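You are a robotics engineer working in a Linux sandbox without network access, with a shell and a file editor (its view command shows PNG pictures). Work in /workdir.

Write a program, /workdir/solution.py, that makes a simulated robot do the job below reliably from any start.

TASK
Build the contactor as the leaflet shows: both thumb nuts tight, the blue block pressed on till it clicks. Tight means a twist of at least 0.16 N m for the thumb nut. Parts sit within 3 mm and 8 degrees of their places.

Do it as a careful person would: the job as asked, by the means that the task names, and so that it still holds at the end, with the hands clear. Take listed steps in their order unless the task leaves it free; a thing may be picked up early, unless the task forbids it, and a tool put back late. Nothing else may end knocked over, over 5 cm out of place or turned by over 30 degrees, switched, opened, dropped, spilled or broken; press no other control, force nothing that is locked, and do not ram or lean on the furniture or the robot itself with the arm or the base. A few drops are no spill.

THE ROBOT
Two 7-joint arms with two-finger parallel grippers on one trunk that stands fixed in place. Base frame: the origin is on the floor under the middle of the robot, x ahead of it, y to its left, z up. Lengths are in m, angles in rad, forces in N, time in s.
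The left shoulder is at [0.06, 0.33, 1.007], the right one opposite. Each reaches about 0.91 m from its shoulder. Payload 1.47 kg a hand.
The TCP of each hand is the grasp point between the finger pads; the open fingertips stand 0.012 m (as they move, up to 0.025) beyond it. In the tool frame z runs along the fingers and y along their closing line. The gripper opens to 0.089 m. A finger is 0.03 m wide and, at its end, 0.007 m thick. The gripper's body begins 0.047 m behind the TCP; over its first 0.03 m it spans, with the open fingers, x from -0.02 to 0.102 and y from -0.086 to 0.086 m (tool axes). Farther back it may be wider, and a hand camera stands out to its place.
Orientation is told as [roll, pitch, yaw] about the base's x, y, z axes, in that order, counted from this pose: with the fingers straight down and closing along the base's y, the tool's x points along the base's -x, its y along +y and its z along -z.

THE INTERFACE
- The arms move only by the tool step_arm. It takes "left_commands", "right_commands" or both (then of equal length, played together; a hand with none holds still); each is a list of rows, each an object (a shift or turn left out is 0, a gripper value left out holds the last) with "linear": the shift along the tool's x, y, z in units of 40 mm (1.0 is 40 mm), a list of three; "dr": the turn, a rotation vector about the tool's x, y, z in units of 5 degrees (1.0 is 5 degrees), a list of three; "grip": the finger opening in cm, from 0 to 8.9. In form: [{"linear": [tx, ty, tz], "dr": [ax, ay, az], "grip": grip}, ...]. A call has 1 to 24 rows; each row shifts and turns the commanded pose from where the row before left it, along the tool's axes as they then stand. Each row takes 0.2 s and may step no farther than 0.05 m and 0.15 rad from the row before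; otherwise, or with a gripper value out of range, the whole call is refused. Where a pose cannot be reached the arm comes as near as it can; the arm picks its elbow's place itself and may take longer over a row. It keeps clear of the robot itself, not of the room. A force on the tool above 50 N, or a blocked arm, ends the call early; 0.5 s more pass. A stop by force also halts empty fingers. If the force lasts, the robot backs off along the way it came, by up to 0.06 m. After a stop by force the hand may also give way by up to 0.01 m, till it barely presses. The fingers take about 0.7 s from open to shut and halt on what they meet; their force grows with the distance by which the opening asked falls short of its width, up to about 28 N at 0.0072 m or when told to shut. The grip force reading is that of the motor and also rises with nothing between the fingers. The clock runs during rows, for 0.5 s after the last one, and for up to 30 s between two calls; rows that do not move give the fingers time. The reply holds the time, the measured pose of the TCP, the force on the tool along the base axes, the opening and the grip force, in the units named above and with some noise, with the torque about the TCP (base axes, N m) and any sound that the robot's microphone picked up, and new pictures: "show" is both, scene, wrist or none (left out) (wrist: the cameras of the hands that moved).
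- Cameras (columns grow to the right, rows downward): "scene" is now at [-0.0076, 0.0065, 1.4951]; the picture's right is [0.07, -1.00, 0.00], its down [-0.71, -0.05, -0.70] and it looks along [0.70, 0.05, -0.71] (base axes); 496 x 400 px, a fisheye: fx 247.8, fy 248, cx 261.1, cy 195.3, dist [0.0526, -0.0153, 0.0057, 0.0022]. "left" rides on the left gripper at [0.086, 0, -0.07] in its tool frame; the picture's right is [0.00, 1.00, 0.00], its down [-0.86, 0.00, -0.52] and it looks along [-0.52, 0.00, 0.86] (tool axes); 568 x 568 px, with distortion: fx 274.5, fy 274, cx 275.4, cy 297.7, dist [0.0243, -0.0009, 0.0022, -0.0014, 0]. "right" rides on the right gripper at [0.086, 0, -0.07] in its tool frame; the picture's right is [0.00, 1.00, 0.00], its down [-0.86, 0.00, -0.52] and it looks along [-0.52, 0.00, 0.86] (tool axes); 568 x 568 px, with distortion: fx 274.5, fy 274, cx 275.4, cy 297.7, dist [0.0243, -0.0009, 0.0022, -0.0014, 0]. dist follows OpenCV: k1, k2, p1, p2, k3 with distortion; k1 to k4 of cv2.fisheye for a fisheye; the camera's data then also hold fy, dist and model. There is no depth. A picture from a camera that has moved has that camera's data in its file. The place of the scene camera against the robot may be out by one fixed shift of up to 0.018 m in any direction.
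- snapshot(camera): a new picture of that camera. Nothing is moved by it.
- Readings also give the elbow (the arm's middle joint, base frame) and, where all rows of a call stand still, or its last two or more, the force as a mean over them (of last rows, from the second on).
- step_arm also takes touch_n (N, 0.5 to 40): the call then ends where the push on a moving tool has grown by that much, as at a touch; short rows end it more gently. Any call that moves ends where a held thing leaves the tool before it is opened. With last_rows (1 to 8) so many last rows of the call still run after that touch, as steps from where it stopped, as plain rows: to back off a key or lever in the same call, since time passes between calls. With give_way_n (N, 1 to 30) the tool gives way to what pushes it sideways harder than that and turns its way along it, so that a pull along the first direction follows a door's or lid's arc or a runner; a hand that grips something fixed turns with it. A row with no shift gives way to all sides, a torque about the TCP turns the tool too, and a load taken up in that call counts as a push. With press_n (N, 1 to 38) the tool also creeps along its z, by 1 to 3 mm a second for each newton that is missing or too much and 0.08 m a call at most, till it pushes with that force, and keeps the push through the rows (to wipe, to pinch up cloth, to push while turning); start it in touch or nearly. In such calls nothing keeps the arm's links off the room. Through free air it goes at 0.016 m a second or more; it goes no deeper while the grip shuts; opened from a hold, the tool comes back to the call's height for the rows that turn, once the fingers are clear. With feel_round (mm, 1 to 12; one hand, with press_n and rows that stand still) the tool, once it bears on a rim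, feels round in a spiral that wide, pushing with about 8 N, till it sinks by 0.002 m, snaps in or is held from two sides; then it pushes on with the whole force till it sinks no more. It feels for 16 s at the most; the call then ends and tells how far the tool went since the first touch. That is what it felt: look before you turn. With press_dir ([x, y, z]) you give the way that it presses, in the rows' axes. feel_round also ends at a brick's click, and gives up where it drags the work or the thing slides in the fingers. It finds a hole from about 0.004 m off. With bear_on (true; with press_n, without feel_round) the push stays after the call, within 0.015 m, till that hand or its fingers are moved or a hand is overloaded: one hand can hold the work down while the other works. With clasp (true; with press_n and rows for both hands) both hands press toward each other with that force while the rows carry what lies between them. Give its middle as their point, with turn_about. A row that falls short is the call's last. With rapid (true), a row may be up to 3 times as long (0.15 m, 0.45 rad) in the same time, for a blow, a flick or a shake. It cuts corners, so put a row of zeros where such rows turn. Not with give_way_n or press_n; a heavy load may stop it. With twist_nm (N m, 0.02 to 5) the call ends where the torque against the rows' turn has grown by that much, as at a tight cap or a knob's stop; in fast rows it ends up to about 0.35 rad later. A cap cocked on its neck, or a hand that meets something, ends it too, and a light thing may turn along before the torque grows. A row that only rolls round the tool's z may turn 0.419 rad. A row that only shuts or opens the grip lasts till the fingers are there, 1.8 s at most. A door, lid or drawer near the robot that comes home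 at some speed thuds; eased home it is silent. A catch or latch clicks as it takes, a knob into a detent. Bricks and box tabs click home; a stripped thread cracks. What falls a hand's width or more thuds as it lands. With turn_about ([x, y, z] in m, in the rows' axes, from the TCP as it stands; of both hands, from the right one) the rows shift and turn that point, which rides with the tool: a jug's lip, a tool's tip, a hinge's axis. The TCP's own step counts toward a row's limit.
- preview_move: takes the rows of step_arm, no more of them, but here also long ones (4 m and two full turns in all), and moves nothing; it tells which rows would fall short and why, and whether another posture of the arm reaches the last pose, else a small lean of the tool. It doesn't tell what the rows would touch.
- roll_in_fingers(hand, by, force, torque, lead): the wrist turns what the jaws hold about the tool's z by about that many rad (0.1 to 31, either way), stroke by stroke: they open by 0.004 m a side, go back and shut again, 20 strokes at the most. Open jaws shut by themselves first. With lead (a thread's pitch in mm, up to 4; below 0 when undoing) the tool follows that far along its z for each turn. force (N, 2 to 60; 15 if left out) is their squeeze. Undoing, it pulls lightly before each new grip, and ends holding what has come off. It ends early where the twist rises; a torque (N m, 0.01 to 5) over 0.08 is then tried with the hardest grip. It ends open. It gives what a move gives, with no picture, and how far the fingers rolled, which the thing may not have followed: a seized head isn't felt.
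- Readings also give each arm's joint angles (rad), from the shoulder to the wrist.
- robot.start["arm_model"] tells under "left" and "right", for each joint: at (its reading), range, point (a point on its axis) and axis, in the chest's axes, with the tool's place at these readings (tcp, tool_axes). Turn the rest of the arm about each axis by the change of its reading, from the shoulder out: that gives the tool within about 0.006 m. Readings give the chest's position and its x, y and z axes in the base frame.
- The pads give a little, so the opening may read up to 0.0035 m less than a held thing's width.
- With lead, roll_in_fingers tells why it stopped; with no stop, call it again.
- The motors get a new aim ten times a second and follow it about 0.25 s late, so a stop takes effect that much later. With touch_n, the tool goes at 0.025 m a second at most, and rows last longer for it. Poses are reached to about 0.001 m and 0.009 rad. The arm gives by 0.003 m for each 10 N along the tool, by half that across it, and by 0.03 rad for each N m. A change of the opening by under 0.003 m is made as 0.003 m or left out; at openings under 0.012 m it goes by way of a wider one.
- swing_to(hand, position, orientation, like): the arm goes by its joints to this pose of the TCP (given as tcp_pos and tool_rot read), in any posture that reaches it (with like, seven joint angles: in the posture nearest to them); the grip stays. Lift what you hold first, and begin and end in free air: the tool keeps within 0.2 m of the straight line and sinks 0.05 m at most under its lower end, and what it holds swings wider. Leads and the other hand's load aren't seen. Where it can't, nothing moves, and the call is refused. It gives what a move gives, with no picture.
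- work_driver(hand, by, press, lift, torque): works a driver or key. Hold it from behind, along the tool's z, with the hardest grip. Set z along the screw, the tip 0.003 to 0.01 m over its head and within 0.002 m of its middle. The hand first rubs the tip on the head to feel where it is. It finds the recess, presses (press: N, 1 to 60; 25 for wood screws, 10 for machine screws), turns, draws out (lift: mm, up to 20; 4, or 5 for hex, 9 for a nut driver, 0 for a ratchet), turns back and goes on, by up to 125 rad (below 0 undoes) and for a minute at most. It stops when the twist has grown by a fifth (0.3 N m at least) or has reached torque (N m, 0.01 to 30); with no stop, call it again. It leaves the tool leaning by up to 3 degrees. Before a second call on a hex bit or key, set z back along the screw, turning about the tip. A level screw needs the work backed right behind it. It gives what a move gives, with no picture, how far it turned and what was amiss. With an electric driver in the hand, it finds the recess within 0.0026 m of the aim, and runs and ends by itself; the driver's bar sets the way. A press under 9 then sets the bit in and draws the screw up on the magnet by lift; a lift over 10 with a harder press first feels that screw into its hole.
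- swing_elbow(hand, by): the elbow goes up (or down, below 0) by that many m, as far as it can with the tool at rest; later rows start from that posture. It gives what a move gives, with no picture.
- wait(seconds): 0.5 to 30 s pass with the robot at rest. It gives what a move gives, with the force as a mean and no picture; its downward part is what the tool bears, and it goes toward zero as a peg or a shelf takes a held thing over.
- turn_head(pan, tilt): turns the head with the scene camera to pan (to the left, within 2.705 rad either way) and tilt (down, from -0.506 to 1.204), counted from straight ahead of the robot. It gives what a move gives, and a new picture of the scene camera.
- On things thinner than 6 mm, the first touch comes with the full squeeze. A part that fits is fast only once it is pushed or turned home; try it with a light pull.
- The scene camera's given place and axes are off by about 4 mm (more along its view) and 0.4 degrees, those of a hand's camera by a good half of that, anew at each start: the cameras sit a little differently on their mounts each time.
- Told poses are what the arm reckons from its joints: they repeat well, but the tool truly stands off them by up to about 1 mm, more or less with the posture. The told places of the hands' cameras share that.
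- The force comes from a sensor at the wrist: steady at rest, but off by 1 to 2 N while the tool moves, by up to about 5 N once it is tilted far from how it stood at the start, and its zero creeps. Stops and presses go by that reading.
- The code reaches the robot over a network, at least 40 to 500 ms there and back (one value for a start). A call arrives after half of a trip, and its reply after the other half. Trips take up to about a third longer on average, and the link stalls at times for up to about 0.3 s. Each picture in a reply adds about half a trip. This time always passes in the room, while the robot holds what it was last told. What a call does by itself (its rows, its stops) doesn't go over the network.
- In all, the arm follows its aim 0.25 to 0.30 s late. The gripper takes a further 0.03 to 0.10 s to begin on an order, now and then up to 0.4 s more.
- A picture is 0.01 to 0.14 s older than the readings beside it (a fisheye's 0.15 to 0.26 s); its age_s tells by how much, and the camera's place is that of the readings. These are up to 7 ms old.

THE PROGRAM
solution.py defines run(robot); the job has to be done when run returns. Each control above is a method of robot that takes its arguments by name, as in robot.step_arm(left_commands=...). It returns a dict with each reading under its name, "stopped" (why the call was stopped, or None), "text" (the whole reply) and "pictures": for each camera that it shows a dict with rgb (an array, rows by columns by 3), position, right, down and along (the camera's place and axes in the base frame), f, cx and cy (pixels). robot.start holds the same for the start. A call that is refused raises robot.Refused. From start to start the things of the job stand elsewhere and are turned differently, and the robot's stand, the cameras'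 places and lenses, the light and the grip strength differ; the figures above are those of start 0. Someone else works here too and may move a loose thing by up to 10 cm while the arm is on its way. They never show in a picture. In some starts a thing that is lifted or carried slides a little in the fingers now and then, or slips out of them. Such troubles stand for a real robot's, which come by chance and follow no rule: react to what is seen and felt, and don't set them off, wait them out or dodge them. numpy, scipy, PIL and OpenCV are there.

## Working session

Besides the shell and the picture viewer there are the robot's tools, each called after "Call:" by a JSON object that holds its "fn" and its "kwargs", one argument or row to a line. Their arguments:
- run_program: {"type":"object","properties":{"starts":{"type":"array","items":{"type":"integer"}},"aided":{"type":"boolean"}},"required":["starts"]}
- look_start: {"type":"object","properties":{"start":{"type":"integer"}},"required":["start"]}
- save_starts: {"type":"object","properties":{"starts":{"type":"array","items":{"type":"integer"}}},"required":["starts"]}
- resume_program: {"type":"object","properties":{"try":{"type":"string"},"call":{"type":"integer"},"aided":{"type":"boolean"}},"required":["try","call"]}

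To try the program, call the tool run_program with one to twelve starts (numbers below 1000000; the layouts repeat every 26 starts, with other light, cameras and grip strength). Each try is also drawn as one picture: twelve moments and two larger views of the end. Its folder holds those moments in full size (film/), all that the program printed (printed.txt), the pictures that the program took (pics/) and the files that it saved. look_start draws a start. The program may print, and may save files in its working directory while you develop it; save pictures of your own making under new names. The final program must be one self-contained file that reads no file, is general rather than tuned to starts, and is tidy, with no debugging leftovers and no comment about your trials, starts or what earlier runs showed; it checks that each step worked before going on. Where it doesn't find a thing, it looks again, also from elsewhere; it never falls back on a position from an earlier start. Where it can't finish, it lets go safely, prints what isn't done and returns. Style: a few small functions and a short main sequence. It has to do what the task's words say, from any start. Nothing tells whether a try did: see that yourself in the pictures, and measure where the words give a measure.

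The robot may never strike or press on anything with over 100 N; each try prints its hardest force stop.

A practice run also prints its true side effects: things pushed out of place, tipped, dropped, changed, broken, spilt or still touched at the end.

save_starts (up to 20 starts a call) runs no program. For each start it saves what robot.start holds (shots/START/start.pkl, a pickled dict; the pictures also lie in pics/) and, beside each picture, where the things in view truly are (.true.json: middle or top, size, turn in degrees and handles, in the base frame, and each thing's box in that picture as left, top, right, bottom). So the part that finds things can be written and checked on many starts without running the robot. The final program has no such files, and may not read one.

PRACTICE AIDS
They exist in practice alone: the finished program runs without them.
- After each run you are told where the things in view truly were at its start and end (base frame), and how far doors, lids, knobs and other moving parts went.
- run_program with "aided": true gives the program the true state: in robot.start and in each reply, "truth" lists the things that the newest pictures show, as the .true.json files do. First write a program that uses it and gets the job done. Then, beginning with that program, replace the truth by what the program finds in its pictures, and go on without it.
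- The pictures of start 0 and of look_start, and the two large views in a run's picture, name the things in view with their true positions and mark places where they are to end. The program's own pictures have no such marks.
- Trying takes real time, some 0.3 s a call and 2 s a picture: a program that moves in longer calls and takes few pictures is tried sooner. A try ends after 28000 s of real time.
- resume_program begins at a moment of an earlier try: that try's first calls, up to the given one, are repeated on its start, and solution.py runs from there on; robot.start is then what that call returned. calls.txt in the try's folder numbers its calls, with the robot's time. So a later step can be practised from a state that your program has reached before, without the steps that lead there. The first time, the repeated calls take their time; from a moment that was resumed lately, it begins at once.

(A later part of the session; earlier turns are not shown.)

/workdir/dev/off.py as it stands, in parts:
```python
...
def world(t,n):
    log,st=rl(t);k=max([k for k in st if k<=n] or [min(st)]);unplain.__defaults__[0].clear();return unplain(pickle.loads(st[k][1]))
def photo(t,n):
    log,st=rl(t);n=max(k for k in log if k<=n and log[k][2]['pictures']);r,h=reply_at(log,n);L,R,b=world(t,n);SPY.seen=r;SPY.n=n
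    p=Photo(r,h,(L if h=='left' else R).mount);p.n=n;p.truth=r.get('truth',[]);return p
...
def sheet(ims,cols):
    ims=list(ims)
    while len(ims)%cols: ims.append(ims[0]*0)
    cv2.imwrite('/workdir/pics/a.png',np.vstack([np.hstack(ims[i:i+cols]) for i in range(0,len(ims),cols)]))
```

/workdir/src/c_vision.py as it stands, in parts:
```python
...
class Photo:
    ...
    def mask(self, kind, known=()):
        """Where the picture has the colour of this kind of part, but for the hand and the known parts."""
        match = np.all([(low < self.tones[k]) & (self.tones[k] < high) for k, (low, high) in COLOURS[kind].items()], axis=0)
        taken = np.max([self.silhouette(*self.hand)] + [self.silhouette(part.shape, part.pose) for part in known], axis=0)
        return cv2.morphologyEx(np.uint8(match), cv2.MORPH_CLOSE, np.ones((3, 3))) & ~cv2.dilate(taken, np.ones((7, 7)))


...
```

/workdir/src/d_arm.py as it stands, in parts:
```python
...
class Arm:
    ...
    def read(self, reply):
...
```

```bash
cd /workdir && cat dev/harness.py dev/off.py dev/s.sh dev/c.py dev/pic.py dev/tr.py; ls runs | tail -12
```

```text
# ======== DEV HARNESS
import pickle, base64, sys, traceback, types, time
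import warnings;warnings.simplefilter("ignore")
np.set_printoptions(precision=2, suppress=True, linewidth=200)
class Spy:
    def __init__(s, robot, n=0):
        s._r=robot; s.start=s.last=s.seen=robot.start; s.Refused=robot.Refused; s.n=n; s.log={}; s.hook=None
    def __getattr__(s, name):
        if name.startswith('_'): raise AttributeError(name)
        f=getattr(s._r,name)
        def call(**kw):
            r=f(**kw); s.n+=1; s.last=r
            q=dict(r); q['pictures']={k:{a:b for a,b in v.items() if a!='rgb'} for k,v in r.get('pictures',{}).items()}
            if q['pictures']: s.seen=r
            s.log[s.n]=(name,kw,q)
            if r.get('stopped') and 'as much as was asked' not in r['stopped']: say('STOPPED',r['stopped'][:110])
            if r.get('heard'): say('HEARD',r['heard'])
            return r
        return call
    def __reduce__(s): return (int,())
def fig(T):
    e=Rotation.from_matrix(T[:3,:3]).as_euler('xyz',degrees=True); return np.r_[T[:3,3]*1000,e].round(1)+0
LINES=[]
def say(*a): LINES.append(' '.join(' '.join(map(str,(f'[{SPY.n}]',)+a)).split()).replace('[ ','['))
def truth(kind): return [(t['centre'],t['yaw'],t['tilt']) for t in SPY.seen.get('truth',[]) if t['name'].endswith(kind)]
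def err(part):
    ts=sorted(truth(part.kind),key=lambda t:norm(t[0]-part.middle))
    if not ts: return ''
    return f"T{((ts[0][0]-part.middle)*1000).round(1)} {wrap(ts[0][1]-yaw_of(part.pose),SYMMETRY[part.kind]):.0f} {ts[0][2]}"
def plain(o):
    if isinstance(o,Part): return ('Part',id(o),{k:v for k,v in o.__dict__.items() if k!='shape'})
    if isinstance(o,Arm): return ('Arm',id(o),{k:plain(v) for k,v in o.__dict__.items() if k!='robot'})
    if isinstance(o,Bench): return ('Bench',id(o),{k:plain(v) for k,v in o.__dict__.items()})
    if isinstance(o,list): return [plain(x) for x in o]
    return o
def unplain(o,memo={}):
    if isinstance(o,tuple) and o[0] in('Part','Arm','Bench'):
        if o[1] not in memo:
            p=memo[o[1]]=Part(o[2]['kind'],None) if o[0]=='Part' else Bench() if o[0]=='Bench' else Arm.__new__(Arm)
            p.__dict__.update({k:unplain(v) for k,v in o[2].items()})
            if o[0]=='Arm': p.robot=SPY
        return memo[o[1]]
    if isinstance(o,list): return [unplain(x) for x in o]
    return o
STATES={};WORLD=[]
def mark(tag):
    STATES[SPY.n]=(tag,pickle.dumps(plain(WORLD))); say('=====',tag,'t',SPY.last['time_s'])
def run(robot):
    global SPY
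    SPY=Spy(robot,RESUME[0] if RESUME else 0)
    try:
        if RESUME: WORLD[:]=unplain(pickle.loads(base64.b64decode(RESUME[1])))
        devmain(SPY)
    except BaseException: say('CRASH',repr(sys.exc_info()[1])[:90],'' if isinstance(sys.exc_info()[1],Trouble) else traceback.format_exc()[-700:])
    pickle.dump((SPY.log,STATES),open('log.pkl','wb'))
    open('say.txt','w').write('\n'.join(LINES)+'\n')
    print('\n'.join([l[:110] for l in LINES if any(k in l for k in('CRASH','DONE'))]))
import sys,glob,pickle,functools,re
sys.path.insert(0,'/workdir/dev')
from data import runlog,reply_at,NAMES
exec(''.join(open(f).read() for f in sorted(glob.glob('/workdir/src/*.py'))))
exec(open('/workdir/dev/harness.py').read())
SPY=types.SimpleNamespace(n=0,seen={})
rl=functools.lru_cache(None)(runlog)
def world(t,n):
    log,st=rl(t);k=max([k for k in st if k<=n] or [min(st)]);unplain.__defaults__[0].clear();return unplain(pickle.loads(st[k][1]))
def photo(t,n):
    log,st=rl(t);n=max(k for k in log if k<=n and log[k][2]['pictures']);r,h=reply_at(log,n);L,R,b=world(t,n);SPY.seen=r;SPY.n=n
    p=Photo(r,h,(L if h=='left' else R).mount);p.n=n;p.truth=r.get('truth',[]);return p
def says(t): return [(int(l[1:l.index(']')]),l[l.index(']')+2:].strip()) for l in open(f'/workdir/runs/{t}/say.txt') if l[0]=='[']
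def draw(p,parts,others=(),img=None,half=70,sc=3,at=None,text=''):
    c=p.project(parts[0].middle if at is None else at).astype(int).clip(half,567-half)
    im=np.uint8((p.image if img is None else img).clip(0,255));im=np.repeat(im.reshape(568,568,1),3,2) if im.size==568*568 else im
    im=cv2.resize(im[c[1]-half:c[1]+half,c[0]-half:c[0]+half,::-1],None,fx=sc,fy=sc,interpolation=cv2.INTER_CUBIC)
    for part in parts:
        for q in visible_edges(p,part,others)[1]: cv2.circle(im,tuple(((q-c+half+.5)*sc).astype(int).tolist()),1 if sc>2.5 else 0,(0,255,0),-1)
    cv2.putText(im,text,(3,14),0,.45,(0,255,255),1)
    return im
def sheet(ims,cols):
    ims=list(ims)
    while len(ims)%cols: ims.append(ims[0]*0)
    cv2.imwrite('/workdir/pics/a.png',np.vstack([np.hstack(ims[i:i+cols]) for i in range(0,len(ims),cols)]))
#!/bin/bash
# s.sh try from to [grep -v pattern]
awk -F'[][]' -v a=$2 -v b=$3 '$2+0>=a && $2+0<=b' runs/$1/say.txt | grep -Ev "${4:-zzzz}" | sed 's/array(//g; s/\. / /g; s/\.\]/]/g' | cut -c1-${W:-150}
exec(open('/workdir/dev/off.py').read())
# c.py try a b hand -> compact calls
log,st=rl(sys.argv[1]);h=sys.argv[4]
for n in range(int(sys.argv[2]),int(sys.argv[3])+1):
    name,kw,r=log[n];f=hand_figures(tool_pose(r,h));f[:3]*=1000
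    print(n,name[:5],*[len(v) if k.endswith('commands') else k for k,v in kw.items() if name=='step_arm'],'|',*f.round().astype(int),'g%.1f'%(r[h+'_finger_gap']*1000),'F%.0f'%norm(r[h+'_wrist_force']),'STOP' if r['stopped'] else '',[k[6:50] for k in r if 'reach' in k or 'clear' in k] or '',r[h+'_joint angles'] if len(sys.argv)>5 else '')
import sys;sys.path.insert(0,'/workdir/dev')
from data import *
# usage: pic.py scale cols crop(x0,y0,x1,y1 or -) try:n,n,n ...
os.path.exists('/workdir/pics/a.png') and os.remove('/workdir/pics/a.png')
sc,cols=float(sys.argv[1]),int(sys.argv[2]);c=[0,0,568,568] if sys.argv[3]=='-' else list(map(int,sys.argv[3].split(',')))
ims=[]
for a in sys.argv[4:]:
    t,ns=a.split(':');log,st=runlog(t)
    for n in ns.split(','):
        n=max(k for k in log if k<=int(n) and log[k][2]['pictures']);r,h=reply_at(log,n);im=cv2.resize(r['pictures'][h]['rgb'][c[1]:c[3],c[0]:c[2],::-1],None,fx=sc,fy=sc,interpolation=cv2.INTER_CUBIC if sc>=1 else cv2.INTER_AREA)
        cv2.putText(im,f'{t[4:]}:{n}',(3,14),0,.45,(0,255,255),1);ims.append(im)
while len(ims)%cols: ims.append(ims[0]*0)
cv2.imwrite('/workdir/pics/a.png',np.vstack([np.hstack(ims[i:i+cols]) for i in range(0,len(ims),cols)]))
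import glob,sys,re
# compact trouble list per try
for f in sorted(glob.glob(f'/workdir/runs/{sys.argv[1]}_*/say.txt')):
    o=[];inj=0
    for l in open(f):
        n=l.split()[0][1:-1];w=l.split()
        if 'INJECT' in l: o.append(f'\b| {n} +{w[2]}');inj=1
        elif 'TROUBLE slide' in l: o.append(f'{n} slide')
        elif 'TROUBLE' in l:
            if not inj: o.append(f'{n} {w[2][:4]} '+re.sub(r'\b(the|it|fingers|its|is|was|has|of|in)\b ?','',' '.join(w[3:]))[:22].strip())
            inj=0
        elif 'DONE' in l or 'CRASH' in l: o.append(n+' '+w[1])
    print(f.split('/')[3][9:]+':',', '.join(o).replace(', \b',' ').replace('\b',''))
022_start46
022_start47
023_start100
023_start102
023_start104
023_start106
023_start108
023_start31
023_start32
023_start44
023_start46
023_start47
```

```bash
cd /workdir && bash dev/s.sh 023_start106 185 470 | cut -c1-220 | head -70
```

```text
[186] carry 26 28 0.072
[189] slid [0 0.5 0.1 0 -0.1 -0.1] [1.12 0.38 0.22 0.13 0.11 0.31 0.43] 0.0455 T[1 1.8 -0.6] -0 0
[189] locate base [614.9 7 740.3 0 0 -89.8] by [0.4 -0.1 0 -0.1] [0.6] [0.63 0.41 0.4 0.24 0.31] T[0.1 2 0.2] -0 0
[191] slid [0.1 0.3 0.1 0 -0.2 -0.1] [1.11 0.42 0.29 0.28 0.13 0.42 0.37] 0.0455 T[1.2 1.6 -0.1] -0 0
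[191] locate base [614.7 6.8 739.5 0 0 -89.8] by [0.2 -0.2 -0.8 0 ] [0.6 0.63] [0.65 0.4 0.36 0.28 0.31] T[0.3 2.2 1 ] -0 0
[194] peck 0 [-0.2 0.4 1.8 0 0.1 0 ]
[197] peck 1 [-0.2 -0.2 2 -0.6 0.3 0.5]
[200] peck 2 [0.4 0 1.9 -0.3 0.4 -0.3]
[206] locate base [615 7.7 740.3 0 0 -89.7] by [-0.9 0.3 0.8 0.1] [0.76 0.79] [0.8 0.77 0.51 0.73 0.61] T[-0 1.3 0.2] -0 0
[206] locate coil [615.5 6.4 766.3 0 0 -90.2] by [1.3 0.5 2.1 -0.5] [1 1] [1.03] T[-0.5 1.6 -1.2] 0 0
[206] seated True 0.59 [1.3 0.5 2.1 0 0 -0.5]
[208] ===== spring t 406.1
[211] locate spring [719.7 -22.9 748 0 0 -90 ] by [0 0 0 0] [-0.05] [-0.02 -0.05 -0.05 -0.05 -0.05]
[211] TROUBLE spring it is no longer where it was
[211] ===== trouble t 412.9
[219] locate base [614.8 7.5 740.3 0 0 -89.8] by [0.2 -0.2 0 -0.1] [0.85 0.73 0.75] [0.81 0.76 0.78 0.52 0.69] T[0.2 1.5 0.2] -0 0
[223] locate base [615 7.8 740.6 0 0 -89.8] by [-0.3 0.2 0.3 0 ] [0.72 0.79] [0.78 0.75 0.6 0.68 0.5 ] T[-0 1.2 -0.1] -0 0
[223] locate spring [605 70.3 754.6 0 0 -89.8] by [-0.5 -9.7 0 0 ] [0.12 0.25] [0.17 0.15 0.15 -0.02 0.18]
[223] seated False 0.0 [0 0 0 0 0 0]
[231] search spring [0.72 -0.02] 0 None None
[237] search spring [0.8 -0.06] 0 None None
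[245] search spring [0.8 0.06] 0.3 [988.4 4.7 735.7 -105 90 0 ] T[-292.7 273 34.3] 0 0
[251] search spring [0.98 0.03] 0.15 [979.7 36.6 730.5 0 45 -105 ] T[-294.6 326.4 24 ] 0 0
[259] search spring [0.6 -0.06] 0 None None
[267] search spring [0.6 0.06] 0 None None
[275] search spring [0.8 -0.24] 0 None None
[281] search spring [0.6 -0.24] 0 None None
[289] search spring [0.8 0.24] 0 None None
[295] search spring [0.6 0.24] 0 None None
[303] search spring [0.8 -0.44] 0 None None
[309] search spring [0.6 -0.44] 0 None None
[317] search spring [0.8 0.44] 0 None None
[323] search spring [0.6 0.44] 0 None None
[326] locate spring [682.4 346.7 748 0 0 -90 ] by [-1.4 1.3 0 0 ] [0.7] [0.73 0.7 0.7 0.7 0.7 ] T[-1.4 1.3 0 ] 0 0
[329] locate spring [682.6 346.7 748 0 0 -90 ] by [0 0.1 0 0 ] [0.7 0.72] [0.74 0.71 0.71 0.71 0.71] T[-1.6 1.3 0 ] 0 0
[332] gripped 0.0129 0.013 [0.02 -0 -0.17]
[333] carry 26 31 0.0
[336] slid [0 0 0 0 0 0] [] 0.0129 T[-1.2 1.5 -0.4] -0 1
[336] locate base [615.1 8.1 740.6 0 0 -89.7] by [-0.3 0.1 0 0.1] [0.73] [0.76 0.73 0.59 0.73 0.73] T[-0.1 0.9 -0.1] -0 0
[338] slid [0 0 0 0 0 0] [] 0.0129 T[-1.3 1.5 0.7] -0 1
[338] locate base [615.2 8.2 740.8 0 0 -89.8] by [-0.1 0.1 0.2 -0.1] [0.73 0.72] [0.76 0.72 0.68 0.72 0.73] T[-0.2 0.8 -0.3] -0 0
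[344] peck 0 [0.4 0.3 -2.1 -0.1 0 0.1]
[350] locate base [615.2 8.1 740.8 0 0 -89.8] by [0.1 0 0 0 ] [0.78 0.83] [0.83 0.39 0.71 0.49 0.65] T[-0.2 0.9 -0.3] -0 0
[350] locate spring [615.2 68.2 754.8 0 0 -89.8] by [1.9 0.2 0 0 ] [0.76 0.7 ] [0.76 0.74 0.74 0.74 0.74] T[0.8 1.8 -0.8] -0 0
[350] seated True 0.81 [1.9 0.2 0 0 0 0 ]
[352] ===== spring t 645.5
[358] search spring [0.74 -0.01] 0 None None
[364] search spring [0.8 -0.06] 0 None None
[372] search spring [0.8 0.06] 0.34 [958.8 88.8 765.5 -105 90 0 ] T[-263.1 189 4.5] 0 0
[378] search spring [0.95 0.11] 0.42 [974.6 62.4 748.3 -105 90 0 ] T[-352.9 -13.6 27.7] 0 0
[386] search spring [0.6 -0.06] 0 None None
[394] search spring [0.6 0.06] 0.18 [520.8 -142.5 744.8 0 90 0 ] T[73.2 212.5 31.2] 0 0
[402] search spring [0.8 -0.24] 0 None None
[410] search spring [0.8 0.24] 0.3 [958 176.8 743.4 -105 90 0 ] T[-336.3 -128 32.6] 0 0
[416] search spring [0.95 0.2 ] 0.42 [965.1 102.4 747.4 75 90 0 ]
[424] search spring [0.6 -0.24] 0 None None
[432] search spring [0.6 0.24] 0 None None
[440] search spring [0.8 -0.44] 0 None None
[446] search spring [0.6 -0.44] 0 None None
[454] search spring [0.8 0.44] 0 None None
[460] search spring [0.6 0.44] 0 None None
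[460] TROUBLE spring the fingers cannot get at it
[460] ===== trouble t 818.8
[468] locate base [615 7.7 740.8 0 0 -89.8] by [0.3 -0.2 0 0 ] [0.89 0.74 0.81] [0.84 0.77 0.82 0.48 0.81] T[0 1.3 -0.3] -0 0
```

```bash
cd /workdir && bash dev/s.sh 023_start106 0 50 | cut -c1-220 | head -30; bash dev/s.sh 023_start104 430 560 'locate (base|housing)|slid' | head -60
```

```text
[8] gather housing 1 [0.75 0.75]
[8] gather carrier 1 [0.82 0.79 0.17]
[8] gather coil 1 [0.86 0.83 0.28]
[8] gather pad 1 [0.83 0.75]
[8] gather core 1 [0.75 0.68 0.43]
[8] gather spring 2 [0.64 0.59 0.42 0.41 0.38]
[24] locate spring [681.1 345.3 748 0 0 0 ] by [-3.1 -1.3 0 0 ] [0.73 0.79 0.82 0.71] [0.79 0.76 0.76 0.76 0.76] T[-0.1 2.7 0 ] 0 0
[24] locate spring [720.5 -23.1 748 0 0 0 ] by [0.8 -0.2 0 0 ] [0.57 -0.05 -0.05 0.26] [0.21 0.19 0.19 0.2 0.18] T[-30.5 322.1 0 ] 0 0
[24] mount [1.4 1.9 -2.3 -0.2 0 0.2] 7 0.8417184850197852
[30] gather cover 1 [0.61 0.59 0.36]
[30] gather block 1 [0.76 0.71]
[30] gather bridge 3 [0.91 0.9 0.87 0.86 0.85 0.81]
[30] gather terminal 6 [0.82 0.82 0.82 0.81 0.81 0.81 0.8 0.79 0.79 0.78 0.77 0.76]
[30] gather nut 2 [0.82 0.75 0.68 0 ]
[46] mount [-0.1 1.9 4.6 0.1 0 -0.1] 13 0.8884073672806068
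[48] PLAN {'terminal': 0.6, 'bridge': 0.7, 'cover': 0.7, 'nut': 0.8, 'block': 1}
[48] ===== base t 98.5
[432] locate spring [606.7 -55.1 754.8 0 0 -89.8] by [0.9 -9.7 0 0 ] [0.16 0.23] [0.1 0.08 0.08 0.09 0.2 ] T[9.3 126.1 -0.8] -0 0
[432] seated False 0.14 [0 0 0 0 0 0]
[438] search spring [0.62 0.1 ] 0.71 [677.8 110.4 743.6 -75 90 0 ] T[0.5 -0.6 2.4] 0 90
[444] search spring [0.68 0.13] 0.72 [677.8 109.9 743.4 -75 90 0 ] T[0.5 -0.2 2.6] 0 90
[444] via [605 250 748 0 0 75] [75 -35 -0] [75 55 -0]
[447] locate spring [677.5 110.4 743.4 -75 90 0 ] by [0 0.4 0.4 0 ] [0.78] [0.78 0.74 0.78 0.78 0.75] T[0.8 -0.7 2.6] 0 90
[451] locate spring [677.4 110 743.4 -75 90 0 ] by [0 0 -0.4 0 ] [0.75 0.6 ] [0.7 0.68 0.69 0.68 0.67] T[0.9 -0.3 2.6] 0 90
[455] gripped 0.0124 0.013 [74.98 -34.72 0 ]
[456] carry 16 28 -0.024
[468] search spring [0.61 0.25] 0 None None
[474] search spring [0.6 0.24] 0 None None
[480] search spring [0.6 0.06] 0 None None
[486] search spring [0.6 0.44] 0 None None
[492] search spring [0.8 0.24] 0 None None
[498] search spring [0.8 0.06] 0.22 [936.6 105.5 802.5 -75 90 0 ]
[504] search spring [0.8 0.44] 0 None None
[512] search spring [0.6 -0.06] 0 None None
[518] search spring [0.8 -0.06] 0.3 [953 -43.7 756.7 -75 90 0 ] T[-342.7 93.4 19.3] 0 0
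[524] search spring [0.96 -0.02] 0.31 [950.1 -50.6 757.4 -75 90 0 ] T[-351.8 276.4 12.6] 0 0
[530] search spring [0.6 -0.24] 0 None None
[536] search spring [0.8 -0.24] 0.26 [931.5 -183.6 766 -75 90 0 ] T[-333.2 409.3 4 ] 0 0
[542] search spring [0.94 -0.16] 0.15 [993.7 -178.7 747.9 0 45 135 ] T[-378.7 414.7 6.5] 0 0
[548] search spring [0.6 -0.44] 0 None None
[554] search spring [0.8 -0.44] 0 None None
[554] TROUBLE spring the fingers cannot get at it
[554] ===== trouble t 1169.3
```

```bash
cd /workdir && export OMP_NUM_THREADS=1 OPENBLAS_NUM_THREADS=1; cat > dev/t17.py <<'E'
exec(open('/workdir/dev/off.py').read())
# t17.py kind try:n ... -> picture and mask
ims=[]
for a in sys.argv[2:]:
    t,ns=a.split(':')
    for n in ns.split(','):
        p=photo(t,int(n));L,R,b=world(t,p.n)
        print(t,p.n,[(np.round(x['centre'],3),x['tilt']) for x in p.truth if x['name'].endswith(sys.argv[1])])
        m=p.mask(sys.argv[1])
        ims+=[cv2.resize(np.uint8(p.image[...,::-1].clip(0,255)),(480,480)),cv2.resize(np.repeat(m[...,None]*255,3,2),(480,480))]
sheet(ims,4)
E
python dev/t17.py spring 023_start106:6,8 023_start104:464,466
```

```text
023_start106 6 [(array([0.68, 0.35, 0.77]), 0), (array([0.69, 0.3 , 0.77]), 0)]
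023_start106 8 [(array([0.68, 0.35, 0.77]), 0), (array([0.69, 0.3 , 0.77]), 0)]
023_start104 464 [(array([0.62, 0.07, 0.78]), 0), (array([0.6 , 0.25, 0.77]), 0)]
023_start104 466 [(array([0.62, 0.07, 0.78]), 0), (array([0.6 , 0.25, 0.77]), 0)]
```

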